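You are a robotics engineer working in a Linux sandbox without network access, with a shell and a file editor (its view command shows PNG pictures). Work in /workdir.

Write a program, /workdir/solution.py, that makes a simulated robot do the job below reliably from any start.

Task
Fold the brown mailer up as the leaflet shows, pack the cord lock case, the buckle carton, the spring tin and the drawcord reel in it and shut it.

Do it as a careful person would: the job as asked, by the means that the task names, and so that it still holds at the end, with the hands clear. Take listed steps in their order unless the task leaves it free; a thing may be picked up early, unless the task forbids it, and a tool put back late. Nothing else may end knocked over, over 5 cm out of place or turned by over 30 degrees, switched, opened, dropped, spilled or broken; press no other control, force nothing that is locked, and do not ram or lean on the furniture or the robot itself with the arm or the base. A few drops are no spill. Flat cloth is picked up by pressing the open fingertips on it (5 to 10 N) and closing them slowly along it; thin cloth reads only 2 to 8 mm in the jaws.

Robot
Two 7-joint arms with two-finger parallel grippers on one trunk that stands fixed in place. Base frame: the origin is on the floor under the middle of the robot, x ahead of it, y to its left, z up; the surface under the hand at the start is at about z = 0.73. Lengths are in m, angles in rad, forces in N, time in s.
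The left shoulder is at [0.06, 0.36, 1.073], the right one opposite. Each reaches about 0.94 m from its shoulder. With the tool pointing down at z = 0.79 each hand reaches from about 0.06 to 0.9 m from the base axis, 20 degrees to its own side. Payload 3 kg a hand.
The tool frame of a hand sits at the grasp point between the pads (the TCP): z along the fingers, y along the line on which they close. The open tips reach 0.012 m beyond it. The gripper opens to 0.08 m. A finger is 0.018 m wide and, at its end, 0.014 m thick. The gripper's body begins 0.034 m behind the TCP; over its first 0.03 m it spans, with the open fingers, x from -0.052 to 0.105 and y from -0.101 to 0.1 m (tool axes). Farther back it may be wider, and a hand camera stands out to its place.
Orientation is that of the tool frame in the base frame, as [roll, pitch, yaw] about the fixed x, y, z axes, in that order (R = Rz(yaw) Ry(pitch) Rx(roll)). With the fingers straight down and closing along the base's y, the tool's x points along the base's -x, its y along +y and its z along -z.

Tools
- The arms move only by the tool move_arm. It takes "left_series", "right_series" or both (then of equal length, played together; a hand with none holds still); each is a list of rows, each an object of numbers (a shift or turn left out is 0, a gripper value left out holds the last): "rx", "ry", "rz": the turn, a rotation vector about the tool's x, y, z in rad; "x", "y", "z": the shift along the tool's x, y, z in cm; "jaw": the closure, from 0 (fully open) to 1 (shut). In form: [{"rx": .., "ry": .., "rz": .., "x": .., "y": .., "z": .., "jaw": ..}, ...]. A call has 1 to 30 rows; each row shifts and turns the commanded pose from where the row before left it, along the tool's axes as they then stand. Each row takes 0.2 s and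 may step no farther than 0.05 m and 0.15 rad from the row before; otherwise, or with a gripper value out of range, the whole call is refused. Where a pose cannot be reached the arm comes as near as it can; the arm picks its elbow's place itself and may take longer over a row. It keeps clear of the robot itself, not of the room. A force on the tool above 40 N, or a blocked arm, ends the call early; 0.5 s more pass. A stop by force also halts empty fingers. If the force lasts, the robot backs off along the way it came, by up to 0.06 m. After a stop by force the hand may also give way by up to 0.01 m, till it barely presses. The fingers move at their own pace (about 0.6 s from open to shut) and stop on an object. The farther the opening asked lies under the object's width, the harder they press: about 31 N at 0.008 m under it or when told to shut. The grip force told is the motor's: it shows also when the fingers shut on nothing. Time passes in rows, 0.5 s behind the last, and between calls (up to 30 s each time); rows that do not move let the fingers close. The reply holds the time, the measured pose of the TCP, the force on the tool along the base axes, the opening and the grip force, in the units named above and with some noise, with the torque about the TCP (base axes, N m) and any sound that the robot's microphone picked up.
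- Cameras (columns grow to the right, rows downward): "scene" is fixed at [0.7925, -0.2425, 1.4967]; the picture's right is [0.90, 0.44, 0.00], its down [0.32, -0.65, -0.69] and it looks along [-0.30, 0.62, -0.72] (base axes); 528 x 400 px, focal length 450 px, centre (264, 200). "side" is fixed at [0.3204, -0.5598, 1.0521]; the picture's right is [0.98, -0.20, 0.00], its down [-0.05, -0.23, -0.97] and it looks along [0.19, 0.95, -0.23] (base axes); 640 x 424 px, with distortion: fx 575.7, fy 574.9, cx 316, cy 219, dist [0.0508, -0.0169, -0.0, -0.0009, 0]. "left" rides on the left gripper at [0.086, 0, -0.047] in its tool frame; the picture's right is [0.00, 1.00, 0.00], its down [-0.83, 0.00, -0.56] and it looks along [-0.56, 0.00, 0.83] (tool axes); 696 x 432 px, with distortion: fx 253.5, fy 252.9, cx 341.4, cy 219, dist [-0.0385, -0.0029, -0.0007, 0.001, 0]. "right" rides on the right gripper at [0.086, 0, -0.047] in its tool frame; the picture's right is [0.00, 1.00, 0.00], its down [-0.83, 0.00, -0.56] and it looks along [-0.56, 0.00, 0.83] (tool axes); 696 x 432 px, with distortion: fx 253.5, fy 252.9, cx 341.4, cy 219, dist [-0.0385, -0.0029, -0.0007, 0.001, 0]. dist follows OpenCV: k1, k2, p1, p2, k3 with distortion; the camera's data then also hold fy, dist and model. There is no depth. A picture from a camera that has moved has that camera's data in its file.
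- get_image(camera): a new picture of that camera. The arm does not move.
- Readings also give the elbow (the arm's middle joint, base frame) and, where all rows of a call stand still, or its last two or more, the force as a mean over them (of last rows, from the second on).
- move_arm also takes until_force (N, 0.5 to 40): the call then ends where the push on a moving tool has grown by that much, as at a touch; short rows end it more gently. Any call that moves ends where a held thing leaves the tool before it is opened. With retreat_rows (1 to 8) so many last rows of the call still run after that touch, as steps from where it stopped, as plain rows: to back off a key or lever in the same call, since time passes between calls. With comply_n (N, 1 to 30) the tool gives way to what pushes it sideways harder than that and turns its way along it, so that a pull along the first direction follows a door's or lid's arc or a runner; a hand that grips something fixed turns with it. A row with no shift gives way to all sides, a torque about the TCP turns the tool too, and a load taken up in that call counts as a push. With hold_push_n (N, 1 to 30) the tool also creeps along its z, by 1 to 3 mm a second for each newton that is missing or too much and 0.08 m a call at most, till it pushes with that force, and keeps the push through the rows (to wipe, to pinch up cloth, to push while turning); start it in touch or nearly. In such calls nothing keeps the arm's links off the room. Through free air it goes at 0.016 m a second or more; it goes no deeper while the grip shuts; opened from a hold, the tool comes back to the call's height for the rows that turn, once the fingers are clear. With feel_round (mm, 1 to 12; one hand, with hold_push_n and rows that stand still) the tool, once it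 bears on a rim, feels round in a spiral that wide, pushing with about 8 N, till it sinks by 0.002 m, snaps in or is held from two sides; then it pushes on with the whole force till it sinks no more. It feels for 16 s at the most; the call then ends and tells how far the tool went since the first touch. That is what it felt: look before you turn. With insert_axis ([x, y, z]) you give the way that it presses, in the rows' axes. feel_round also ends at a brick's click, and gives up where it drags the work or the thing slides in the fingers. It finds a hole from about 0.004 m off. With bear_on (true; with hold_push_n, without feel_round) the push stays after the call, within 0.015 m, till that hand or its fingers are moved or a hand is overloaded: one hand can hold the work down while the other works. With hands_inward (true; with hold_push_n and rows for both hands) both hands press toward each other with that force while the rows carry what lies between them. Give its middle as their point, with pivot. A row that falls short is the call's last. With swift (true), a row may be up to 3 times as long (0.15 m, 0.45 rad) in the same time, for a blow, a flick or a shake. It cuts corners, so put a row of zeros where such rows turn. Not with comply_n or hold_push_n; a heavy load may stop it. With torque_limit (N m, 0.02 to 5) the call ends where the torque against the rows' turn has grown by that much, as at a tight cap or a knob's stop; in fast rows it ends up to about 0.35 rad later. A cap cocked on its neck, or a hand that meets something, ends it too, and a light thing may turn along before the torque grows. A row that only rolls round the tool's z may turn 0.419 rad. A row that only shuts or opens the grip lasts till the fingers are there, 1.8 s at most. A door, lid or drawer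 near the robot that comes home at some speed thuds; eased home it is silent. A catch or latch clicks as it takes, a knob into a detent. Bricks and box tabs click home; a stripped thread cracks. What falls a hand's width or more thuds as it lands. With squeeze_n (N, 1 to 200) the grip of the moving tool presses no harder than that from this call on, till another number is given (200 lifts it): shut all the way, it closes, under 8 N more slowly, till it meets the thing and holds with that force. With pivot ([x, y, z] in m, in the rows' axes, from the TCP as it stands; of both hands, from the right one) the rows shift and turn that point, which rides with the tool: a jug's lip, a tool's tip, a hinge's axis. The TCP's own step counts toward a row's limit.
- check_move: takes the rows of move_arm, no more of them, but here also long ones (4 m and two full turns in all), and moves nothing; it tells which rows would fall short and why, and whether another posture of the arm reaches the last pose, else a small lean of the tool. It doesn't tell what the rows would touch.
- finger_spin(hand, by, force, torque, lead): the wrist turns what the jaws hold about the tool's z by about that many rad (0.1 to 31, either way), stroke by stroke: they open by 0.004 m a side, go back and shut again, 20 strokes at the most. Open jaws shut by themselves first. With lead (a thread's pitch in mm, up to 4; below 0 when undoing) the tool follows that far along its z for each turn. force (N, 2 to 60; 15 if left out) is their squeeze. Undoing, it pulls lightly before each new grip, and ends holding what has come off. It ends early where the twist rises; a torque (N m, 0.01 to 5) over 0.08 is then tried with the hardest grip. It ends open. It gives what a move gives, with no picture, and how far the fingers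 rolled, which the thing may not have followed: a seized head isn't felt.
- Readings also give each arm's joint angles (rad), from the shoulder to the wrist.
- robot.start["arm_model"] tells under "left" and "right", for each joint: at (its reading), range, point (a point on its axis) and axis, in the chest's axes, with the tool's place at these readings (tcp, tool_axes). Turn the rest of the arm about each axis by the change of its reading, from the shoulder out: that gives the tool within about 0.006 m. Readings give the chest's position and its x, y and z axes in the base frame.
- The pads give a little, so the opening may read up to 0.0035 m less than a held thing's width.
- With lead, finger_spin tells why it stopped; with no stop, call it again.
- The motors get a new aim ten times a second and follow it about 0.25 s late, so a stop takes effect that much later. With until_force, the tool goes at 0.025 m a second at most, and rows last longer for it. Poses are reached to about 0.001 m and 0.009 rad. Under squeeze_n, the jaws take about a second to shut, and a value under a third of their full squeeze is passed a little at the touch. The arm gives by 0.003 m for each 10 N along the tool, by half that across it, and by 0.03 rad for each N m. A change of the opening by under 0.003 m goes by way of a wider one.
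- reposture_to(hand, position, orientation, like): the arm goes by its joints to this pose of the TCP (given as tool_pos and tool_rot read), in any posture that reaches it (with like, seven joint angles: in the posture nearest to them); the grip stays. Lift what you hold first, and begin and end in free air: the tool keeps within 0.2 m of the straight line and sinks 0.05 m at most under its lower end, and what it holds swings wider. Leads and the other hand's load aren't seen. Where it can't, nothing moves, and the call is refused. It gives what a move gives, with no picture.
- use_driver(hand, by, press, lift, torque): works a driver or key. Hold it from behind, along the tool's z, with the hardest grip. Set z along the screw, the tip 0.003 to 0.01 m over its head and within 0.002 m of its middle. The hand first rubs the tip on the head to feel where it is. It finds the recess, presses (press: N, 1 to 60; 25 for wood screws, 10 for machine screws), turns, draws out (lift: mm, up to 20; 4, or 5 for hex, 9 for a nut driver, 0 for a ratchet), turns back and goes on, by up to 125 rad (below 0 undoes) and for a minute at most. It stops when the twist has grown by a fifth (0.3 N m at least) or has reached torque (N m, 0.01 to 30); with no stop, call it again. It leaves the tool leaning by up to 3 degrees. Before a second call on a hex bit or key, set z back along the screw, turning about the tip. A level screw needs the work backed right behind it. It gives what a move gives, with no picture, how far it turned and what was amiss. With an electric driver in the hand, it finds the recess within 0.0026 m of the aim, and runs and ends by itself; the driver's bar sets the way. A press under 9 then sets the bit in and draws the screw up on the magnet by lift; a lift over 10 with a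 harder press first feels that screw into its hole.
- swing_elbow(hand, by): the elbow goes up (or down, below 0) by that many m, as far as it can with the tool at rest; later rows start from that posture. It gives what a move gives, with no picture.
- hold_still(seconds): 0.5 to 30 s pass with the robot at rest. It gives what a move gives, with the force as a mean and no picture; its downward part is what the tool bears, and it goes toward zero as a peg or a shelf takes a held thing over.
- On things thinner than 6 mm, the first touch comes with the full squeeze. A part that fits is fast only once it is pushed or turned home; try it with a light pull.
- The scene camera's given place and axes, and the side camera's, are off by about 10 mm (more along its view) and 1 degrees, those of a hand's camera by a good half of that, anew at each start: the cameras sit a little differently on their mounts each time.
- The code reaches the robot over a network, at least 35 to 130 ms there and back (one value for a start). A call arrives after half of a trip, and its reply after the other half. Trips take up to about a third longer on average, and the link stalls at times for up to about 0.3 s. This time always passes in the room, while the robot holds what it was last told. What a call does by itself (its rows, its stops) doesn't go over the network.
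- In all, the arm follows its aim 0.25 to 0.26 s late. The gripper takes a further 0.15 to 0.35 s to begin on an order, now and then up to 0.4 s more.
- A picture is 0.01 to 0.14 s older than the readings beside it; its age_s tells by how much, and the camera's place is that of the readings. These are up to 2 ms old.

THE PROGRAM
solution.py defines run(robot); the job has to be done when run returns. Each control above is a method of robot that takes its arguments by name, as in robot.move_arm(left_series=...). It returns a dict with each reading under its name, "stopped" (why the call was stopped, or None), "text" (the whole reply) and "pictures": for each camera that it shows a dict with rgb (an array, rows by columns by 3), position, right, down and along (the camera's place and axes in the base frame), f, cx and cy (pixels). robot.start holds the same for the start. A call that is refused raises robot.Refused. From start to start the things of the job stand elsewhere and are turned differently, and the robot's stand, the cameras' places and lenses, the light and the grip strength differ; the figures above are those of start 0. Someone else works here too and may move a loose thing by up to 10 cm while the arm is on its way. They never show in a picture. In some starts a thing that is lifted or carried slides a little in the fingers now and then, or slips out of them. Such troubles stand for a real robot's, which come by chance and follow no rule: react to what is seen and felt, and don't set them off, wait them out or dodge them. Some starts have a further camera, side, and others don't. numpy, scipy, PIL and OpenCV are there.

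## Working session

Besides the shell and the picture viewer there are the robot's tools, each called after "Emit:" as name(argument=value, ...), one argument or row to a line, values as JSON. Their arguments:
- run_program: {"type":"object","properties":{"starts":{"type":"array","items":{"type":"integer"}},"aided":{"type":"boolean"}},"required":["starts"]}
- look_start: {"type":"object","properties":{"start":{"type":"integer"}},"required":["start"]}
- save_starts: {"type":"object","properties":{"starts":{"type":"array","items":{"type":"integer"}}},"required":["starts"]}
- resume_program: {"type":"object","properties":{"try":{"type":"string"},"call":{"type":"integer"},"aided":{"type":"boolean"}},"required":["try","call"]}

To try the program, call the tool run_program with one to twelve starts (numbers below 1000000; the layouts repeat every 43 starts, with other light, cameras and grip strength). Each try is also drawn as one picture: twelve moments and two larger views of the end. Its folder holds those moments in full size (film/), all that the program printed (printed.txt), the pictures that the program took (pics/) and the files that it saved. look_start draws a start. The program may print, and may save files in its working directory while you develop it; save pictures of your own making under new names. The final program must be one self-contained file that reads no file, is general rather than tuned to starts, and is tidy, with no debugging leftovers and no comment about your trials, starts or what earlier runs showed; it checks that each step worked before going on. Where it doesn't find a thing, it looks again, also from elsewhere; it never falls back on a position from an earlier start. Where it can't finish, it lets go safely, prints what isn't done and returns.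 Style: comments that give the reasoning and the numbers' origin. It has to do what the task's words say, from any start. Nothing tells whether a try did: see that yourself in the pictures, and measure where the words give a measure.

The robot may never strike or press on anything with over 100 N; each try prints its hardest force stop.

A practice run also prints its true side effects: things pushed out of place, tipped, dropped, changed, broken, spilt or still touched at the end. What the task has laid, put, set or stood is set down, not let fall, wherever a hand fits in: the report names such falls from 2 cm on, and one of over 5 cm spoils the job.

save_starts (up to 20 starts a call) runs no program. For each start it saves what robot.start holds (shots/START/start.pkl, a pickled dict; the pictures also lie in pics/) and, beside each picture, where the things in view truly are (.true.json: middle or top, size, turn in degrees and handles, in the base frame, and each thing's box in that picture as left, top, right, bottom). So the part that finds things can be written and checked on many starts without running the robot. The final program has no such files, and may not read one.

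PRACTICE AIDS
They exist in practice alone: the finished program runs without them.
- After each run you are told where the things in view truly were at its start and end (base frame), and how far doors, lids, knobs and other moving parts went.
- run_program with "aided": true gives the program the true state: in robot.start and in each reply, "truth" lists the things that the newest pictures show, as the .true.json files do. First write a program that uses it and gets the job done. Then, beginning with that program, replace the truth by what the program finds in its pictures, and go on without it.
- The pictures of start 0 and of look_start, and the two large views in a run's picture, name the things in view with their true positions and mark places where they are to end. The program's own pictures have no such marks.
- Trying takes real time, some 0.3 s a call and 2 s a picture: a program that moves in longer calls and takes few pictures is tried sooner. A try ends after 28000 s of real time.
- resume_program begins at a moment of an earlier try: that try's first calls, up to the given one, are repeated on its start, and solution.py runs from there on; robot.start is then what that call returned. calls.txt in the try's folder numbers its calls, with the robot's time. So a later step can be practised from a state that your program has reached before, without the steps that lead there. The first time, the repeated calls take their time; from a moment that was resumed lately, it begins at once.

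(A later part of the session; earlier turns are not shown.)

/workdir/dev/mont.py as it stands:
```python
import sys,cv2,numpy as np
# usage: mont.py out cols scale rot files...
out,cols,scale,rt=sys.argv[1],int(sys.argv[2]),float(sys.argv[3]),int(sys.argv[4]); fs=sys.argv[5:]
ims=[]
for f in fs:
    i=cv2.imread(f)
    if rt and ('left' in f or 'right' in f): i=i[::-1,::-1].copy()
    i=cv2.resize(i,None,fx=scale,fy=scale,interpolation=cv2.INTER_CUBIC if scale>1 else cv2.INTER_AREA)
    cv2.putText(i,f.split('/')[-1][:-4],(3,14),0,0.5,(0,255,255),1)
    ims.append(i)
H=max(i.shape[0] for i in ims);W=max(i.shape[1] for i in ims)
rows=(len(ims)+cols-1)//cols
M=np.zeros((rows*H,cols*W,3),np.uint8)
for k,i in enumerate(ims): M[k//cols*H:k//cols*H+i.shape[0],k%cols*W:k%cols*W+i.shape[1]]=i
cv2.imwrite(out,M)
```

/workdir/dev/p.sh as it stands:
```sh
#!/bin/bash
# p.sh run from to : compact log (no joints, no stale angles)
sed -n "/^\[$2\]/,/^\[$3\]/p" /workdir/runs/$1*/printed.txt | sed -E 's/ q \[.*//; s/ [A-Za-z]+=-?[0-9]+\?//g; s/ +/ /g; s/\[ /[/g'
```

```bash
cd /workdir; dev/p.sh 052_start1 196 226 | cut -c1-190; dev/p.sh 052_start3 195 221 | cut -c1-190
```

```text
[196] release:888 l [-116 97 209] e [-0.5 0.3 -0.5] F [0.5 -0.4 -0.3] w 49.1 | B=70 L=3 lbe=74 lO=37 lfe=68 M(-8,-11,1) y1 t0
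[196] === 7 rolling in the right wall t=411 real 699
[197] swing:769 l [-107 106 293] e [0.3 0.8 -0.3] F [-0.9 -0.1 -0.1] w 49.1 | B=70 L=3 lbe=74 M(1,-3,1) y1 t0
[198] swing l cost 1.9 [1.1 0.1 -0.8 2.1 0.1 1. 1.9] 
[199] LOOK l 0.99 err(-0.9,0.3) 0.5 F62(-10) lbe69(-5) lfe72(+4) rbe72(+4) rfe73(+5)
[200] approach:873 l [-123 108 201] e [1.7 -0.8 0.2] F [-0.4 0.4 1.2] w 59.8 | B=70 L=3 lbe=74 lO=37 lfe=68 M(1,-0,1) y-0 t0
[201] pinch:1290 l [-74 98 153] e [-0.1 0.3 -0. ] F [-0. -0.1 0.5] w 59.8 | B=70 L=3 lbe=74 lO=37 lfe=68 M(1,-0,1) y-0 t0
[202] pinch:1291 l [-74 98 153] e [-0.2 0.3 0.4] F [0. 1.1 2.3] w 3.0 | B=70 L=7 lbe=74 lO=38 lfe=68 M(-0,1,2) y-0 t0
[203] hold_lid:1453 l [-74 98 155] e [0. -0.2 -0.9] F [-0.1 -0.3 1. ] w 3.0 | B=72 L=5 lbe=74 lO=38 lfe=68 M(2,3,2) y0 t0
[204] hold_lid:1455 l [-74 98 149] e [0.2 2.4 4. ] F [0.8 2.3 12.3] w 3.0 | B=72 L=8 lbe=74 lO=38 lfe=68 M(2,4,4) y0 t2
[205] hold_lid:1456 l [-74 77 153] e [0.5 2.2 3.9] F [0.2 4.2 10.9] w 2.9 | B=81 lbe=74 lO=38 lfe=68 M(2,4,1) y0 t0
[206] swing:769 r [212 -39 299] e [-2.4 0.3 1.2] F [-0.1 0.1 -0.2] w 0.0 | B=81 lbe=74 lO=38 lfe=68 M(2,4,2) y0 t0
[207] swing r cost 14.9 [-1.6 0.4 2.2 2.4 -0.4 1. -0.8] 
[208] LOOK r 0.85 err(0.9,1.5) -0.2 F64(-7) lbe69(-6) lfe72(+4) rbe73(+4) rfe73(+6) rO40(-3)
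[209] approach:873 r [226 -28 91] e [-0.3 2.5 1.8] F [-0.3 -0. 0.1] w 0.0 | B=82 rO=34 rfe=68 lbe=75 M(-1,-3,2) y0 t0
[211] roll_right:1637 r [99 -67 92] e [0.5 -0.4 2. ] F [2.1 0.2 0.9] w 66.5 | rbe=90 rO=90 rP=14 rI=10 rfe=91 F=64 lbe=77 M(-2,-4,4) y0 t2
[212] roll_right:1638 l [-74 52 153] e [-0.2 0.4 5.6] F [-1.2 2.2 10.9] w 3.0 | rbe=90 rO=90 rP=14 rI=10 rfe=91 F=64 M(2,2,2) y0 t0
[213] roll_right:1639 r [81 -31 73] e [1.7 -1.7 0.5] F [0.3 -1.8 1.9] w 66.7 | rbe=90 rO=90 rP=59 rI=9 rfe=90 F=86 M(0,-1,2) y2 t0
[214] roll_right:1640 r [74 -35 57] e [0. -0.8 0.5] F [1.1 -0.9 3.9] w 55.9 | rbe=90 rO=90 rP=88 rI=29 rfe=90 F=84 M(-2,0,1) y1 t0
[215] roll_right:1641 r [72 -22 47] e [1.1 0.5 -0.4] F [-0.2 -0.2 1.2] w 50.4 | rbe=90 rO=90 rP=91 rI=34 rfe=90 F=84 M(-2,-1,1) y1 t0
[216] seat_wall:1606 r [87 -22 34] e [-0.6 -1.1 1.4] F [-4.1 0.1 -0.3] w 20.3 | rbe=90 rO=89 rP=88 rI=76 rfe=89 F=84 M(0,-2,2) y1 t0
[217] seat_wall:1610 r [88 -22 32] e [0.1 -0.9 4.2] F [-1. -4.9 9.2] w 16.4 | rbe=90 rO=89 rP=77 rI=93 rfe=89 F=83 M(0,-2,1) y1 t0
[218] seat_wall:1611 r [88 -22 32] e [2.1 -0.6 3.9] F [3.7 -2. 8.3] w 9.1 | rbe=90 rO=90 rP=69 rI=111 rfe=90 F=82 M(-1,-1,1) y1 t0
[219] seat_wall:1614 r [88 -22 32] e [1.9 -0.8 4.3] F [-1.1 -1.3 -0.4] w 10.5 | rbe=90 rO=90 rP=70 rI=109 rfe=90 F=82 M(0,-2,1) y1 t0
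[220] seat_wall:1615 r [90 -22 24] e [-0.1 0.5 4.8] F [-0.2 -0.4 10.7] w 10.6 | rbe=90 rO=90 rP=70 rI=109 rfe=90 F=82 M(0,-2,1) y1 t0
[221] seat_wall:1616 r [90 -22 21] e [-0.1 0.6 7.6] F [1.4 -3.7 21.2] w 10.6 | rbe=90 rO=90 rP=70 rI=109 rfe=90 F=82 M(0,-2,1) y1 t0
[222] seat_wall:1617 r [90 -22 21] e [-0.4 0.4 8.2] F [-1.3 -0.2 0.5] w 14.8 | rbe=90 rO=90 rP=70 rI=105 rfe=90 F=82 M(0,-2,1) y1 t0
[223] seat_wall:1618 r [85 -22 37] e [0.7 -2.7 -1.2] F [-0.2 -0.9 -0.4] w 29.8 | rbe=90 rO=90 rP=70 rI=105 rfe=90 F=82 M(0,-2,2) y1 t0
[224] seat_wall:1610 r [88 -22 32] e [1.1 -1.5 -0.1] F [-3.2 1.1 0.5] w 14.3 | rbe=90 rO=89 rP=72 rI=102 rfe=90 F=82 M(0,-2,2) y1 t0
[225] seat_wall:1611 r [88 -22 32] e [2.4 -2.2 -0.2] F [-0.8 -2.9 2.2] w 9.1 | rbe=90 rO=90 rP=68 rI=112 rfe=90 F=82 M(0,-3,1) y1 t0
[226] seat_wall:1614 r [88 -22 32] e [2.2 -2.4 -0.2] F [1.8 -2. 0.8] w 9.3 | rbe=90 rO=90 rP=68 rI=112 rfe=90 F=82 M(0,-3,2) y1 t0
[195] LOOK r 1.00 err(0.3,0.8) 0.2 F66(-6) lbe72(-3) rbe75(+4) rfe73(+6) rO48(+2)
[195] === 7 rolling in the right wall t=420 real 693
[196] swing r cost 48.6 [0.1 -0.1 0.6 2.3 0.1 0.9 -0.9] 
[197] LOOK r 1.00 err(0.3,0.9) 0.2 F66(-6) lbe72(-3) rbe75(+4) rfe73(+6)
[198] approach:873 r [222 -28 97] e [0.2 1.1 -0.5] F [0. 0.1 -0.4] w 0.0 | L=5 rO=46 B=72 lbe=75 rfe=67 M(-0,-1,2) y-0 t0
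[200] roll_right:1637 r [99 -67 92] e [1.1 -0.4 1.1] F [1.1 1.4 -0.5] w 65.9 | rI=8 rP=10 L=5 rbe=103 rO=93 lbe=75 F=65 rfe=96 M(-2,-2,6) y-0 t5
[201] roll_right:1638 l [-74 52 153] e [-1.8 2.5 3.6] F [-0.6 2. 10.9] w 2.7 | rI=9 rP=12 L=10 rbe=102 rO=92 lbe=75 F=65 rfe=94 M(-1,-6,3) y-0 t2
[202] roll_right:1639 r [81 -31 73] e [0.1 -1.6 1.2] F [0.9 -4.3 3. ] w 66.2 | rI=10 rP=58 L=8 rbe=90 rO=90 F=88 rfe=90 M(-0,-1,1) y1 t0
[203] roll_right:1640 r [74 -35 57] e [-0.1 -0.5 2.9] F [2.6 -1.9 6.4] w 56.8 | rI=18 rP=92 L=7 rbe=90 rO=90 F=85 rfe=90 M(-1,0,1) y1 t0
[204] roll_right:1641 r [72 -22 47] e [0.6 -1. 0.3] F [-1.1 -1.4 2.3] w 49.8 | rI=30 rP=94 L=7 rbe=90 rO=90 F=85 rfe=90 M(-1,0,1) y1 t0
[205] seat_wall:1606 r [87 -22 34] e [-1.4 -1.2 0.5] F [-5.9 -0.8 1.2] w 20.1 | rI=76 rP=88 L=7 rbe=89 rO=89 F=84 rfe=89 M(-0,0,2) y1 t0
[206] seat_wall:1610 r [88 -22 32] e [-1.1 -0.9 3.6] F [-1.5 -3.6 8.9] w 16.2 | rI=93 rP=76 L=7 rbe=90 rO=90 F=83 rfe=91 M(-0,0,1) y1 t0
[207] seat_wall:1611 r [88 -22 32] e [1.1 -0.3 3.8] F [4.3 -1.3 11.2] w 9.1 | rI=111 rP=69 L=7 rbe=90 rO=90 F=82 rfe=90 M(-1,1,1) y1 t0
[208] seat_wall:1614 r [88 -22 32] e [1.2 -0.7 4.2] F [-0.8 -1.2 0.8] w 10.3 | rI=109 rP=70 L=6 rbe=90 rO=90 F=82 rfe=90 M(-0,1,2) y1 t0
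[209] seat_wall:1615 r [90 -22 24] e [-0.7 0.2 4.8] F [-1.4 1.5 8. ] w 10.4 | rI=109 rP=69 L=6 rbe=90 rO=90 F=82 rfe=90 M(-0,1,1) y1 t0
[210] seat_wall:1616 r [90 -22 21] e [-0.7 0.3 7.7] F [2.6 -2.4 17. ] w 10.3 | rI=109 rP=70 L=6 rbe=90 rO=90 F=82 rfe=90 M(-0,1,1) y1 t0
[211] seat_wall:1617 r [90 -22 21] e [-0.7 -0.1 8. ] F [0.3 -0.3 -0.7] w 13.7 | rI=107 rP=70 L=6 rbe=90 rO=90 F=82 rfe=90 M(-0,1,2) y1 t0
[212] seat_wall:1618 r [85 -22 37] e [-0.1 -1.4 -0.1] F [-1.1 0.8 -0.6] w 30.0 | rI=92 rP=66 L=6 rbe=89 rO=88 F=82 rfe=89 M(-0,1,2) y1 t0
[213] seat_wall:1610 r [88 -22 32] e [-0.1 -1.2 0.5] F [-1.3 0.3 0. ] w 17.2 | rI=102 rP=70 L=7 rbe=89 rO=89 F=82 rfe=89 M(-0,0,2) y1 t0
[214] seat_wall:1611 r [88 -22 32] e [0.9 -0.7 0.2] F [2.4 -1.4 1. ] w 9.1 | rI=112 rP=68 L=6 rbe=90 rO=90 F=82 rfe=90 M(-1,1,2) y-0 t0
[215] seat_wall:1614 r [88 -22 32] e [0.9 -0.7 0.2] F [2.2 -1.1 0.9] w 9.3 | rI=111 rP=69 L=6 rbe=90 rO=90 F=82 rfe=90 M(-1,1,2) y-0 t0
[216] seat_wall:1615 r [90 -22 24] e [-1.1 -0.6 7.8] F [0.9 -2.1 15.6] w 9.3 | rI=109 rP=71 L=6 rbe=90 rO=90 F=82 rfe=90 M(-1,1,1) y-0 t0
[217] seat_wall:1616 r [90 -22 21] e [-0.8 -0.2 7.4] F [0.6 -2.5 18.2] w 9.4 | rI=104 rP=77 L=6 rbe=90 rO=90 F=82 rfe=90 M(-1,1,1) y-0 t0
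[218] seat_wall:1617 r [90 -22 21] e [-0.7 -0.4 7.5] F [-0.3 0.5 -0.7] w 14.1 | rI=103 rP=76 L=6 rbe=90 rO=90 F=83 rfe=90 M(-1,1,2) y-0 t0
[219] NOTE ['heard: click, click']
[219] seat_wall:1618 r [85 -22 37] e [1.7 -0.7 0.2] F [-0.1 0.3 0.1] w 30.5 | rI=100 rP=80 L=6 rbe=89 rO=90 F=83 rfe=90 M(-1,1,1) y-0 t0
[220] seat_wall:1621 r [85 -22 295] e [-0.3 -1.7 0.7] F [-0.6 0.8 0.1] w 30.5 | L=6 B=86 lbe=77 lO=30 lfe=72 M(-1,1,2) y-0 t0
[221] LOOK r 0.97 err(0.4,1.0) 0.6 F90(+7) lfe68(-3) rO90(+0) rP94(+14) rI94(-6)
```

```bash
cd /workdir; dev/p.sh 052_start3 250 385 | sed -E 's/ (lbe|rbe|lfe|rfe|rO|lO|lP|rP|lI|rI)=[0-9]+//g' | cut -c1-170
```

```text
[250] swing r cost 0.3 [-0.1 -1. 0. 2.8 0. 1.4 -0.1] 
[250] === 9 packing the spring tin t=525 real 965
[251] swing l cost 0.2 [-0.1 0.4 0. 1.7 -0. 1.1 -0.6] 
[252] pick:1053 l [-221 229 130] e [-1.8 2.2 -1.8] F [-0.2 -0.4 0. ] w 56.6 | L=4 B=86 M(1,-3,1) y-0 t0
[253] SPOT spring tin (713,403) err(2.4,-2.0) 0 score 0.84
[254] pick:1066 l [-221 230 53] e [0. 0.6 -2.2] F [-0.7 -0.3 0.5] w 56.6 | L=4 B=86 M(1,-3,1) y-0 t0
[255] pick:1067 l [-221 230 23] e [0.6 1.4 -0.5] F [-1. -0.4 0. ] w 56.6 | L=4 B=86 M(1,-3,1) y-0 t0
[256] pick:1068 l [-221 230 23] e [0.6 1.1 -1. ] F [-0.6 0.8 0. ] w 39.8 | L=4 B=86 M(1,-3,1) y-0 t0
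[257] pick:1071 l [-221 230 57] e [0. -1.1 -0.7] F [-0.6 -0.3 0.4] w 39.8 | L=4 B=86 M(1,-3,1) y-0 t0
[258] put_in:1174 l [33 -4 78] e [1.4 0.4 -1.6] F [0.2 0.4 -0.9] w 39.8 | L=4 B=86 F=90 M(1,-3,1) y-0 t0
[259] put_in:1176 l [33 -4 30] e [0.1 -0.1 1.1] F [0.6 -0.5 0.7] w 39.8 | L=4 B=86 F=90 M(1,-3,1) y-0 t0
[260] put_in:1178 l [33 -4 30] e [-0. -0.1 1.2] F [0.2 -0.2 -1. ] w 46.5 | L=4 B=86 F=90 M(1,-3,1) y-0 t0
[261] pack:1192 l [47 -3 30] e [0.5 -1.1 -0.2] F [0.4 -0.8 -0.4] w 13.9 | L=4 B=86 F=90 M(1,-3,1) y-0 t0
[262] pack:1194 l [47 -30 301] e [-1.2 2.6 -1.8] F [0.7 1.3 -0.5] w 13.9 | L=4 F=90 M(1,-3,1) y-0 t0
[263] LOOK l 1.00 err(-0.1,0.6) 0.2 rP93(+13) rI93(-6) lP82(-7) lI94(+3)
[263] === 10 packing the cord lock case t=550 real 993
[264] swing l cost 0.5 [0.2 0. -0.4 2.1 0. 1. 1.4] DIFFERS [0. 0. -0.2 2.2 0. 1. 1.4]
[265] pick:1053 l [-291 109 130] e [-0.6 -1.5 1.2] F [-0.1 -0.5 -0.5] w 79.8 | L=4 B=86 F=90 M(0,-1,1) y-0 t0
[266] SPOT cord lock case (588,473) err(-1.9,-0.2) 0 score 0.76
[267] swing:769 l [-291 109 301] e [-0.8 -2.2 2.5] F [0.4 -0.9 -0.3] w 79.8 | L=4 B=86 M(0,-1,1) y-0 t0
[268] swing l cost 0.5 [0.2 0. -0.4 2.2 0. 1. 1.6] DIFFERS [0. 0. -0.2 2.2 0. 1. 1.6]
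[269] pick:1053 l [-291 107 130] e [0.3 0.4 0.5] F [0.4 -0.8 -0.6] w 79.8 | L=4 B=86 F=90 M(0,-1,1) y-0 t0
[270] SPOT cord lock case (588,472) err(-2.2,-0.8) -0 score 0.76
[271] pick:1066 l [-291 107 53] e [1.3 -0.6 -2.3] F [-0.1 -1.1 -0.1] w 79.8 | L=4 B=86 F=90 M(0,-1,1) y-0 t0
[272] pick:1067 l [-291 107 23] e [0.5 0.7 0.7] F [0.3 -0.3 -0.4] w 79.8 | L=4 B=86 F=90 M(0,-1,1) y-0 t0
[273] pick:1068 l [-291 107 23] e [0.3 0.3 0.8] F [0.2 -0.5 0.2] w 62.7 | L=4 B=86 F=90 M(0,-1,1) y-0 t0
[274] pick:1071 l [-291 107 57] e [0. -0.2 0.6] F [1. 0.2 0.6] w 62.7 | L=4 B=86 F=90 M(0,-1,1) y-0 t0
[275] put_in:1174 l [-22 -6 78] e [0.5 -2. -0.7] F [-0.1 0.1 0.3] w 62.7 | L=4 B=86 F=90 M(0,-1,1) y-0 t0
[276] put_in:1176 l [-22 -6 30] e [-0.4 -1.5 -0.2] F [-0.7 0.4 0.2] w 62.7 | L=4 B=86 F=90 M(0,-1,1) y-0 t0
[277] put_in:1178 l [-22 -6 30] e [-0.4 -1.6 -0.1] F [0.1 -0.1 0.2] w 69.7 | L=4 B=86 F=90 M(0,-1,1) y-0 t0
[278] pack:1192 l [-22 -3 30] e [-0.1 -0.1 0.7] F [-0.9 -0.1 0.4] w 20.1 | L=4 B=86 F=90 M(0,-1,1) y-0 t0
[279] pack:1194 l [-22 -30 301] e [0.4 -1.1 1.5] F [0.1 0.2 0.4] w 20.1 | L=4 F=90 M(0,-1,1) y-0 t0
[280] LOOK l 1.00 err(-0.7,0.8) 0.1 rP93(+13) rI93(-6) lP82(-7) lI94(+3)
[280] === 11 packing the buckle carton t=582 real 1031
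[281] swing l cost 0.4 [-0.3 -0.4 -0. 2.6 -0. 0.9 -1. ] 
[282] pick:1053 l [-309 -50 130] e [2. -3.3 0.7] F [0.7 -0.3 -0.5] w 78.4 | L=4 B=86 F=90 M(1,-1,1) y-0 t0
[283] SPOT buckle carton (432,490) err(-0.4,-0.0) 0 score 0.31
[284] pick:1066 l [-308 -49 53] e [-0.7 0.3 -0.7] F [0.1 0.5 0.3] w 78.4 | L=4 B=86 F=90 M(1,-1,1) y-0 t0
[285] pick:1067 l [-308 -49 23] e [-0.7 -0.4 -0.3] F [-0.2 -0.7 0. ] w 78.4 | L=4 B=86 F=90 M(1,-1,1) y-0 t0
[286] pick:1068 l [-308 -49 23] e [-0.7 -0.5 -0.3] F [-0.1 0.3 -0.2] w 59.9 | L=4 B=86 F=90 M(1,-1,1) y-0 t0
[287] pick:1071 l [-308 -49 57] e [-0.6 0.3 -0.4] F [-0.1 0. -0.5] w 59.9 | L=4 B=86 F=90 M(1,-1,1) y-0 t0
[288] put_in:1174 l [23 -23 78] e [0.4 -1. 0.9] F [-0.4 -0.9 0.1] w 59.9 | L=4 B=86 F=90 M(1,-1,1) y-0 t0
[289] put_in:1176 l [23 -23 30] e [0.2 0.6 0.8] F [0.7 0.3 -0.8] w 59.9 | L=4 B=86 F=90 M(1,-1,1) y-0 t0
[290] put_in:1178 l [23 -23 30] e [0.1 0.7 0.8] F [-0.1 -0.4 0.1] w 67.9 | L=4 B=86 F=90 M(1,-1,1) y-0 t0
[291] pack:1192 l [-5 -23 30] e [0.7 1.3 -0.5] F [-1. 0.6 -0.7] w 0.0 | B=86 F=90 M(1,-1,1) y-0 t0
[292] pack:1194 l [-5 -30 301] e [0.8 2.2 -0. ] F [0.4 -0.1 0.9] w 0.0 | L=4 B=86 F=90 M(1,-1,1) y-0 t0
[293] LOOK l 0.99 err(-0.6,0.7) 0.1 rP93(+13) rI93(-6) lP82(-7) lI94(+3)
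[293] === 12 packing the drawcord reel t=606 real 1059
[294] swing l cost 0.3 [-0.2 0.3 -0.2 1.7 0.1 1.1 0.1] 
[295] pick:1053 l [-392 188 130] e [-1.4 -0.9 0.4] F [-0.1 0.6 0.1] w 58.7 | L=4 B=86 M(1,-1,1) y-0 t0
[296] SPOT drawcord reel (669,575) err(0.9,1.1) 0 score 0.87
[297] pick:1066 l [-393 188 53] e [-1.2 2.3 0.2] F [-0.6 0.1 0.3] w 58.7 | L=4 B=86 M(1,-1,1) y-0 t0
[298] pick:1067 l [-393 188 23] e [-0.6 0.5 -0.8] F [-0.4 -0.6 0.1] w 58.7 | L=4 B=86 M(1,-1,1) y-0 t0
[299] pick:1068 l [-393 188 23] e [-0.3 1. -0.7] F [-0.6 -0.3 0.4] w 40.3 | L=4 B=86 M(1,-1,1) y-0 t0
[300] pick:1071 l [-390 188 57] e [0.1 -1. 1.4] F [-0.5 -0.2 -0.5] w 40.3 | L=4 B=86 M(1,-1,1) y-0 t0
[301] put_in:1174 l [-33 -23 78] e [-2.5 -1.7 0.9] F [0.3 1.1 -0.1] w 40.3 | L=4 B=86 F=90 M(1,-1,1) y-0 t0
[302] put_in:1176 l [-33 -23 30] e [-0.7 -0.2 -0.1] F [-0.7 0.2 1. ] w 40.3 | L=4 B=86 F=90 M(1,-1,1) y-0 t0
[303] put_in:1178 l [-33 -23 30] e [-0.8 -0.2 -0.2] F [0.2 1. -0.6] w 47.6 | L=4 B=86 F=90 M(-0,-1,1) y-0 t0
[304] pack:1192 l [-33 -23 44] e [-0.6 1.1 0.9] F [0.5 0.5 -1.1] w 47.6 | L=4 B=86 F=90 M(-0,-1,1) y-0 t0
[305] pack:1194 l [-33 -30 301] e [-0.4 -0.5 0.3] F [-0.5 0.7 -0.9] w 47.6 | L=4 F=90 M(-0,-1,1) y-0 t0
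[306] LOOK l 0.99 err(-0.8,0.4) -0.2 rP93(+14) rI93(-6) lP82(-7) lI94(+3)
[306] === 13 bending the tuck t=629 real 1087
[307] swing l cost 0.2 [-0.4 -0.8 0. 2.2 0. 1.7 -0.4] 
[308] swing r cost 1.4 [0.5 -0. 0.2 2.3 0.8 0.6 1.6] 
[309] LOOK r 1.00 err(0.0,0.9) -0.1 rP93(+13) rI93(-7) lP81(-7) lI94(+3)
[310] approach:873 r [151 -17 102] e [0.1 -0.7 0.3] F [-0.3 -0.8 0.5] w 49.6 | L=4 B=86 F=90 M(-0,-1,1) y0 t0
[311] hold_ledge:1678 r [101 -17 72] e [-0.4 -0.5 0.2] F [0.2 0.3 1.3] w 49.6 | L=4 B=86 F=90 M(-0,-1,1) y0 t0
[312] hold_ledge:1679 r [101 -17 66] e [-1.2 -0.8 6. ] F [3. -2.2 12. ] w 49.6 | L=4 B=86 F=90 M(-0,-1,1) y0 t0
[313] swing l cost 0.6 [-0.1 -0.2 0.2 2.4 0.3 0.9 1.5] 
[314] LOOK l 1.00 err(-0.1,0.6) 0.0 rP93(+13) rI93(-6) lP81(-7) lI94(+3)
[315] approach:873 l [-103 55 231] e [-0.3 -0.4 1.3] F [-0. -1.4 0.3] w 49.7 | B=86 F=90 M(0,-1,1) y-0 t0
[316] pinch:1290 l [-62 56 202] e [0.4 0.3 -0.4] F [-0. -0.4 -0.9] w 49.7 | L=4 F=90 M(0,-1,1) y-0 t0
[317] pinch:1291 l [-62 56 202] e [0.3 -0.1 0. ] F [-0.6 0.6 -0.5] w 2.4 | L=6 F=90 M(0,-1,1) y-0 t0
[318] bend_tuck:1695 l [-62 42 192] e [-0.1 0.3 0.3] F [-1.2 -0.3 2.1] w 2.4 | T=46 L=4 F=89 M(-1,0,1) y-1 t0
[319] bend_tuck:1696 l [-62 42 192] e [0.1 0. 0.4] F [-0.8 -0.2 -0.2] w 23.7 | T=46 L=4 F=89 M(-1,0,1) y-1 t0
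[320] bend_tuck:1697 l [-111 19 216] e [-0.5 -0.9 0.9] F [-0.5 -0.3 -0.3] w 23.7 | T=46 B=84 F=89 M(-1,0,1) y-1 t0
[321] bend_tuck:1699 l [-111 19 301] e [-1.4 -0.4 1.5] F [-0.3 -0.1 0.7] w 23.7 | T=46 L=4 B=84 F=89 M(-1,0,1) y-1 t0
[322] LOOK l 1.00 err(-0.2,1.2) 0.3 rP93(+13) rI93(-6) lP81(-7) lI94(+3) T25(-21)
bending the tuck: the tuck stands at 25 degrees
[323] release:888 r [160 -17 93] e [1.8 -1. 1.3] F [-0. 0.5 0.6] w 63.6 | T=46 L=4 F=89 M(-1,0,1) y-1 t0
[324] let_go:897 r [160 -17 297] e [-0.5 -0.4 0.6] F [-0.6 0.2 -0.8] w 63.6 | T=46 L=4 M(-1,0,1) y-1 t0
[325] swing l cost 0.6 [0. -0.3 -0.1 2.5 -0. 1. -1.6] 
[326] swing r cost 0.5 [0.7 0. 0. 2.1 -0. 1. -0.9] DIFFERS [0.4 0. 0.3 2.1 -0. 1. -0.9]
[328] LOOK lr 1.00 err(-0.3,0.4) 0.3 F90(+1) L6(+2) B83(-1) R0(+0) lbe98(+8) lfe90(+0) lO91(+2) rbe81(-8) rfe92(+2) rO89(-1) rP99(+20) rI88(-12) lP86(-2) lI94(+3) T44(-2)
[328] === 14 bending the left wing t=670 real 1156
[329] swing r cost 1.6 [0.7 -0. 0.1 2.3 0.9 0.6 1.6] DIFFERS [0.4 -0. 0.3 2.3 0.9 0.6 1.6]
[330] LOOK r 1.00 err(0.2,0.1) 0.4 lbe97(+8) rbe85(-4) rP99(+19) rI87(-13) lI94(+3)
[331] approach:873 r [151 -17 102] e [-0.1 0.9 -1.2] F [-0.2 0.1 0.2] w 50.2 | L=4 B=84 F=89 M(-0,-0,1) y-0 t0
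[332] hold_ledge:1678 r [101 -17 72] e [0.8 0.2 0. ] F [0.2 -0.5 4.5] w 50.2 | T=46 L=4 B=84 F=89 M(-0,-0,1) y-0 t0
[333] hold_ledge:1679 r [101 -17 66] e [-0.2 0.6 5.9] F [2.2 -2.8 16.2] w 50.2 | T=46 L=4 B=84 F=89 M(-0,-0,1) y-0 t0
[334] swing l cost 0.8 [0. 0.1 -0.2 2.2 0.6 1.1 1.1] 
[335] LOOK l 0.99 err(0.4,0.8) 0.5 lbe97(+8) rbe85(-5) rP99(+19) rI87(-13) lI94(+3)
[336] approach:873 l [-175 106 114] e [-1.8 0. 1.8] F [0.5 -0.3 0. ] w 9.0 | L=4 B=84 F=89 M(-0,-1,1) y-0 t0
[337] bend_wing:1720 l [-135 106 114] e [-1. 0.7 1.4] F [0.7 -0.1 0.3] w 9.0 | F=89 M(-0,-1,1) y-0 t0
[338] bend_wing:1721 l [-98 48 114] e [-0.7 -0.8 -0.9] F [-2.8 0.6 0.8] w 39.6 | L=7 lW=91 M(-1,-2,2) y1 t0
[339] bend_wing:1722 l [-75 46 114] e [0.6 -1.3 0.8] F [-0.7 -0.1 -0.2] w 28.3 | lW=134 M(-1,-2,2) y1 t0
[340] bend_wing:1724 l [-72 53 114] e [-0. 0.2 1.1] F [-0.5 0.1 0. ] w 10.7 | lW=164 M(-1,-2,1) y1 t0
[341] bend_wing:1725 l [-72 54 114] e [-0.4 -0.3 1.2] F [-0.9 1.1 2.4] w 5.4 | L=3 lW=172 M(-1,-3,1) y2 t0
[342] bend_wing:1726 l [-162 45 114] e [0.4 -1. -1.9] F [0.2 0.8 0.5] w 49.4 | lW=95 M(-2,-5,1) y3 t0
[343] bend_wing:1727 l [-162 45 287] e [-2.3 -0.6 -0.9] F [-0.4 0.4 -0.5] w 49.4 | T=46 L=3 B=88 F=89 M(-2,-5,1) y3 t0
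[344] LOOK l 1.00 err(0.4,0.0) 0.2 L7(+4) lbe98(+8) rbe85(-5) rP99(+19) rI87(-13) lI94(+3) lW95(-0)
[344] === 15 bending the right wing t=702 real 1206
[345] swing l cost 0.2 [-0.4 -0.3 0.2 2.6 0.7 1.1 1. ] 
[346] LOOK l 0.99 err(0.3,-0.2) 0.1 lbe97(+8) lO87(-3) rbe85(-5) rP99(+19) rI87(-13) lI94(+3)
[347] approach:873 l [-151 -17 102] e [1.1 -1. -1.3] F [0.1 0.4 0.2] w 49.4 | lW=95 M(-0,0,1) y-0 t0
[348] hold_ledge:1678 l [-101 -17 72] e [1.4 -0.5 0.6] F [-1.2 0.6 0. ] w 49.4 | M(-0,0,1) y-0 t0
[349] hold_ledge:1679 l [-101 -17 66] e [1.7 -0.2 4.8] F [0.1 -2.4 18.8] w 49.9 | M(-0,0,1) y-0 t0
[350] release:888 r [160 -17 93] e [0. -0.4 -0.7] F [0.1 0.4 -0.7] w 64.6 | lW=95 M(-1,-6,1) y2 t0
[351] swing:769 r [161 -20 287] e [-1.7 1.4 0.7] F [0.5 -0.5 0.3] w 64.6 | T=46 L=3 lW=95 B=88 F=89 M(1,-2,1) y-1 t0
[352] swing r cost 0.3 [0.7 0.3 -0.2 1.9 0.7 0.8 1.6] 
[353] LOOK r 0.99 err(-0.1,1.9) -0.2 lbe97(+8) rbe85(-5) rP98(+19) rI87(-12) lP86(-9) lI94(+8)
[354] approach:873 r [175 106 114] e [0.7 0.5 1.6] F [0.3 -0.3 0.3] w 10.1 | L=3 lW=95 B=88 F=89 M(0,-2,1) y0 t0
[355] bend_wing:1720 r [135 106 114] e [1.5 -0.8 0.3] F [0.1 -0.3 -0.8] w 10.1 | lW=95 F=89 M(0,-2,1) y0 t0
[356] bend_wing:1721 r [98 49 114] e [0.9 0.1 -0.3] F [2.5 0.6 0.2] w 40.2 | lW=95 rW=80 M(0,-2,4) y-1 t2
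[357] bend_wing:1722 r [75 46 114] e [-0.8 0.5 0.5] F [1.3 -0.7 -0.4] w 27.7 | lW=95 rW=135 M(-1,-2,3) y0 t1
[358] bend_wing:1724 r [72 53 114] e [-0.1 0.3 0. ] F [1.3 -1.6 -0.5] w 9.8 | lW=95 rW=164 M(-1,-2,2) y0 t0
[359] bend_wing:1725 r [72 54 114] e [-0.3 0.3 0.1] F [2.8 0.8 0.9] w 5.6 | lW=95 rW=172 M(-1,-2,2) y0 t0
[360] bend_wing:1726 r [162 45 114] e [0. 1.5 0.8] F [-0.2 0.1 0.2] w 49.9 | lW=95 rW=94 F=89 M(-1,-2,2) y-1 t0
[361] bend_wing:1727 r [162 45 286] e [-0.9 -0. 2.6] F [0.2 -0. -0.5] w 49.9 | T=46 L=3 lW=95 B=88 F=89 M(-1,-2,1) y-1 t0
[362] LOOK r 0.97 err(0.2,2.2) 0.8 lbe97(+8) rbe87(-3) rP98(+19) rI87(-13) lP86(-9) lI94(+9) rW95(+1)
[362] === 16 shutting the lid t=732 real 1259
[363] swing r cost 0.5 [0.8 0.3 -0.2 2. 0.7 0.7 1.7] 
[364] LOOK r 0.99 err(-0.9,1.9) 0.6 lbe97(+8) rbe87(-3) rP98(+19) rI87(-13) lP86(-9) lI94(+9)
[365] approach:873 r [137 83 160] e [-0.1 -1. 1.5] F [0.3 -0.1 -0.1] w 0.0 | L=3 lW=95 rW=94 B=88 F=89 M(1,-2,1) y-1 t0
[366] shut_lid:1755 r [77 83 160] e [-2.5 -1.3 3.5] F [0.3 1.2 0.1] w 0.0 | T=46 L=3 lW=95 rW=94 F=89 M(1,-2,1) y-1 t0
[367] shut_lid:1756 r [77 -8 118] e [0.7 -1.4 0.7] F [-0.9 -1.3 2.3] w 0.0 | L=57 lW=95 rW=94 M(1,-2,1) y-1 t0
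[368] shut_lid:1757 r [117 40 186] e [1.2 1.3 0.4] F [-0.1 -0.4 0.1] w 0.0 | L=27 lW=95 rW=94 B=91 F=89 M(1,-2,1) y-1 t0
[369] swing:769 r [117 40 255] e [-0. 1. 1.2] F [0.9 0.3 0.6] w 0.0 | T=46 L=27 lW=95 B=91 F=89 M(1,-2,1) y-1 t0
[370] swing r cost 0.6 [0.9 0.4 0. 1.7 -0. 1. -0.6] 
[371] LOOK r 0.99 err(-0.4,2.6) 0.4 lbe97(+8) rbe87(-3) rP98(+19) rI87(-12) lP86(-9) lI94(+9)
[372] approach:873 r [20 -22 199] e [-1.7 0.6 -0.4] F [0.1 -0.3 0. ] w 24.7 | T=46 L=27 lW=95 rW=94 F=89 M(0,-3,1) y-0 t0
[373] shut_lid:1763 r [20 -27 85] e [-0.2 -1.4 0.9] F [-0.5 -5.2 3.3] w 53.1 | T=78 L=78 lW=95 rW=94 F=90 M(-1,4,1) y3 t0
[374] shut_lid:1767 r [20 -29 76] e [-1.1 1.3 2.1] F [0.6 -0.1 5.1] w 60.6 | T=41 L=90 lW=95 rW=94 F=90 M(-1,4,1) y3 t0
[375] shut_lid:1768 r [20 -35 92] e [-1. -0.3 -0.7] F [0.6 -1.6 2.8] w 0.0 | T=48 L=85 lW=99 rW=94 F=89 M(-5,13,2) y8 t0
[376] shut_lid:1771 r [20 -35 72] e [-0.1 0.7 5. ] F [4.8 -5.8 12.2] w 0.0 | T=15 L=93 lW=95 F=89 M(-5,14,1) y8 t0
[378] shut_lid:1773 r [20 -35 250] e [1.4 0.2 2.4] F [0. 0.6 0. ] w 0.0 | T=31 L=89 lW=95 B=85 F=89 M(-5,14,2) y8 t0
[379] release:888 l [-160 -17 93] e [1.2 -1.1 0.5] F [-0.4 1.1 0.8] w 63.1 | T=32 L=56 lW=95 B=85 F=89 M(-4,13,1) y5 t0
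[380] shut_lid:1775 l [-160 -17 250] e [-1.8 -0.8 -1.5] F [1. 0.1 -0.1] w 63.1 | T=32 L=56 lW=95 rW=94 F=89 M(-4,13,1) y5 t0
[381] swing l cost 0.6 [0. -0.3 -0.1 2.5 -0. 1. -1.6] 
[382] swing r cost 0.1 [0.7 0. 0. 2.1 -0. 1. -0.9] 
[384] LOOK lr 0.83 err(-0.0,-1.7) -0.2 F169(+80) L57(+1) B88(+2) R4(+4) lbe97(+8) lfe109(+20) lO88(-2) rbe81(-8) rfe107(+18) rO89(-1) rP102(+22) rI84(-15) lP97(+3) lI90(+
shutting the lid: the lid has not stayed shut
[385] swing l cost 0.1 [0. -0.3 -0.1 2.5 -0. 1. -1.6] 
```

```bash
cd /workdir; grep -lE "T=(9|10|11)[0-9]" runs/*/printed.txt; ls runs/052_start3/film; grep -n "def shut\|def roof\|def lid_" dev/*.py | head
```

```text
runs/040_start0/printed.txt
runs/041_start0/printed.txt
runs/042_start0/printed.txt
00_0s.png
01_46s.png
02_85s.png
03_118s.png
04_171s.png
05_214s.png
06_307s.png
07_385s.png
08_534s.png
09_658s.png
10_857s.png
11_923s.png
dev/p3.py:65:def roof(psi,T,lam=10,s=30):
dev/p3.py:70:def shut(b):
dev/paths.py:40:def lid_grip(t,out=0,dz=0,dy=0,w=None,L=0):
```

```bash
cd /workdir; sed -n 55,100p dev/p3.py; tail -42 runs/042_start0/printed.txt | sed -E 's/ (lbe|rbe|lfe|rfe|rO|lO|lP|rP|lI|rI)=[0-9]+\??//g; s/ +/ /g' | cut -c1-170;  python3 dev/mont.py /tmp/m.png 2 1.0 0 runs/052_start3/film/1[01]*.png
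```

```text
    b.go(h,[m(T) for T in range(10,101,9)]+[m(100)]*5,tag='tuck 100'); b.go(h,[m(T) for T in range(95,49,-9)])
    b.jaw(h,24); b.go(h,[m(50,60)],tag='tuck free')
@stage
def wings(b):
    h='left'
    b.go(h,left([moved(wing_push(-12),60,-60,60),moved(wing_push(-12),40,22,0)])); wing(b,h)
    b.go(h,left([moved(ledge(),50,0,30)])); hold_ledge(b,h)
    b.go('right',[ledge(10),moved(ledge(),60,0,30),moved(wing_push(-12),40,22,0)]); wing(b,'right')
def on_lid(psi,u=90):
    c=V(68,55.5-u*cos(psi)+1.5*sin(psi),59.5+u*sin(psi)+1.5*cos(psi)); return at_tip(c,sideways(),(-9,-13.5,12.2),0)
def roof(psi,T,lam=10,s=30):
    K=V(0,55.5-107.6*cos(psi),59.5+107.6*sin(psi)); a=psi-T
    F=K+s*V(0,-cos(a),sin(a))+1.5*V(0,sin(a),cos(a)); n=V(0,sin(psi),cos(psi)); d=V(0,cos(lam),sin(lam))
    w=min(80,(1.5-(F-V(0,55.5,59.5))@n)/(d@n)); return at_tip(F+V(20,0,0),lean(-Y,lam)@down(X),(0,w/2,12.2),w)
@stage
def shut(b):
    h,g='right','left'
    b.go(h,[moved(on_lid(98),60,0,0),on_lid(98)])
    b.go(h,[on_lid(a) for a in range(90,29,-5)],step=10,tag='lid 30')
    b.go(h,[on_lid(a) for a in range(40,71,10)]+[moved(on_lid(70),40,0,30)],tag='lid free')
    b.high=260; way=[roof(*a) for a in((56,46,5),(48,48,5),(42,56,5),(38,70,5),(35,85,6),(33,98,7),(31,110,8),(28,110,11),(24,109,14),(20,106,16),(17,103,16))]
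    b.approach(h,[raised(way[0],30)]+way,way[0][2]); b.go(h,way[:4],step=6,tag='roof'); b.go(h,way[4:7],step=5,tag='roof'); b.go(h,way[7:],step=4,tag='entered'); b.pic(h)
    p,R,w=way[-1]; c=p+R@V(0,-w/2,12.2); b.say(c,w)
    press=lambda y,z,w:at_tip(V(20,y,z),R,(0,-w/2,12.2),w)
    b.go(h,[press(c[1],c[2],w+d) for d in(4,8,12,16,20,20)],tag='opened')
    b.go(h,[press(c[1]-4,z,w+20) for z in(70,62,58,56,56)],step=4,tag='shut'); b.wait(2); b.show(h)
    b.shift(h,V(0,0,60),tag='off'); b.shift(g,V(0,0,15),V(-50,0,40),tag='off'); b.pic('side'); b.wait(5); b.pic('scene')
[0] === stage 12 wings t=440 real 0
[3] wing 50 l [-126 54 117] e [-2.6 1.8 2.5] F [-4.2 0.1 1. ] T [-2 -2 -9] w 24.9 | lW=37 rW=-7 M(-1,-2,3) y-89 t1
[4] wing 90 l [-98 51 115] e [-0.4 2.2 0.6] F [-1.8 1. -0.6] T [-1 -1 -6] w 39.6 | lW=88 L=3 rW=-7 M(-1,-3,3) y-89 t1
[5] wing 135 l [-74 46 116] e [0.1 0.4 1.2] F [-1. -0.9 0.1] T [ 1 1 -3] w 28.0 | lW=134 L=-3 rW=-7 M(-1,-2,2) y-89 t1
[6] wing 160 l [-72 54 115] e [-0.5 1.2 0.7] F [-0.8 -0.3 2.2] T [-3 -4 -4] w 10.0 | lW=164 L=-1 rW=-7 M(-1,-2,1) y-89 t0
[7] wing shut l [-72 55 116] e [-0.1 1.1 1.2] F [-2.8 -0.6 0.1] T [-8 5 -7] w 5.8 | lW=172 L=1 rW=-7 M(-1,-2,2) y-89 t0
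[8] wing free l [-137 47 115] e [4.3 2.4 0.9] F [ 0.4 0.2 -0.5] T [2 1 6] w 50.0 | lW=95 rW=-7 M(-1,-2,1) y-89 t0
[11] ledge l [-100 -14 72] e [1.1 2.5 5.6] F [ 0.2 -1.4 12.1] T [-12 -10 -3] w 50.1 | M(-1,-2,1) y-89 t0
[14] wing 50 r [125 50 115] e [ 2.2 -2. 0.6] F [ 2.8 0.2 -0.4] T [-1 3 8] w 25.5 | lW=95 rW=38 M(-0,-3,3) y-90 t1
[15] wing 90 r [ 99 47 115] e [ 1.7 -1.9 0.3] F [1.6 0.9 0.2] T [-2 2 3] w 40.1 | lW=95 rW=83 M(-0,-3,3) y-90 t1
[16] wing 135 r [ 76 44 114] e [ 1.9 -1.8 -0.2] F [ 1.5 -1.2 -0.9] T [4 2 3] w 28.2 | lW=95 L=-1 rW=131 M(-0,-3,3) y-90 t1
[17] wing 160 r [ 73 51 115] e [ 1.3 -2.1 0.2] F [ 1.4 -1.4 0.1] T [0 4 2] w 10.4 | lW=95 L=-2 rW=162 M(-0,-3,2) y-90 t0
[18] wing shut r [ 73 52 115] e [ 1.5 -2.3 0.3] F [ 1.5 0.2 -0.3] T [-5 3 12] w 5.7 | lW=95 L=-1 rW=172 M(-1,-3,2) y-90 t0
[19] wing free r [142 42 116] e [ 0.9 -2.8 1. ] F [-0.3 0.8 -0.2] T [ 0 -2 0] w 49.7 | lW=95 rW=94 M(-0,-4,1) y-91 t0
[19] === stage 13 shut t=472 real 44
[21] lid 30 r [ 78 -10 118] e [ 0.2 -2. 0.5] F [-1.6 -0.7 1.9] T [-1 5 -2] w 0.0 | lW=95 L=57 rW=94 M(-0,-4,1) y-91 t0
[22] lid free r [116 37 187] e [-1.1 -2.8 0.9] F [ 0.3 -0.1 -0.1] T [ 2 -1 0] w 0.0 | B=91 F=90 lW=95 L=27 rW=94 M(-0,-4,1) y-91 t0
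[22] plan right cost 0.7 gap 70 [ 0.8 0.3 0.1 1.9 -0. 1. -0.7]
[26] roof r [ 19 -35 126] e [-0.6 -0. 1.1] F [-1.6 -2.1 3.3] T [-4 2 -3] w 43.8 | F=90 lW=95 L=56 rW=94 T=69 M(-0,-4,1) y-91 t0
[27] roof r [ 20 -23 104] e [ 0. -1.3 2.5] F [-0.1 -4.9 4.7] T [ 6 4 -2] w 48.3 | lW=95 L=63 rW=94 T=103 M(-0,-4,1) y-91 t0
[28] entered r [ 20 -28 82] e [-0.4 -1. 0.8] F [-1.2 -3.2 4.3] T [-5 2 -5] w 57.9 | F=89 lW=95 L=78 rW=94 T=97 M(-0,-4,1) y-91 t0
[29] [20. 3.8 76.9] 57.04425597077455
[30] opened r [ 20 -33 82] e [0.4 3.3 3.9] F [1.8 5.8 6.6] T [ 13 1 -11] w 77.6 | F=84 lW=95 L=73 rW=94 T=90 M(-0,-5,1) y-91 t0
[31] STOP stopped in row 6 (right hand): the force on the tool passed its limit at 45 N (the reading
[31] stop l [-101 -13 72] e [0. 0. 0.] F [-0.3 -0.1 0.3] T [-3 0 -3] w 49.8 | F=84 lW=95 L=74 rW=94 T=91 M(-0,-5,1) y-91 t0
[31] stop r [ 20 -34 81] e [0. 0. 0.] F [-1.9 -0.8 3.6] T [-14 2 -5] w 78.4 | F=84 lW=95 L=74 rW=94 T=91 M(-0,-5,1) y-91 t0
[33] shut r [ 19 -40 59] e [-0.5 0.3 2.1] F [ 1.6 -1. 5. ] T [19 -2 -9] w 75.7 | F=84 lW=95 L=97 rW=94 T=82 M(-0,-5,1) y-91 t0
[34] r [ 19 -40 59] e [-0.6 0.3 2.1] F [ 1.4 -1. 5.6] T [ 18 0 -10] w 75.7 | F=84 lW=95 L=97 rW=94 T=82 M(-0,-5,1) y-91 t0
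[35] off r [ 20 -41 117] e [-0.3 -0.2 -0.1] F [ 0.6 0.2 -0.5] T [3 1 3] w 75.7 | F=84 lW=95 L=96 rW=94 T=82 M(-0,-5,1) y-91 t0
[36] off l [-150 -18 120] e [ 0.8 -0.9 -1.5] F [ 0.1 -0.3 -0.3] T [ 2 -2 -1] w 50.0 | F=84 L=96 rW=94 T=82 M(-0,-5,1) y-91 t0
[39] === end t=512 real 100 F=84 L=96 rW=94 T=82 M(-0,-5,1) y-91 t0
```

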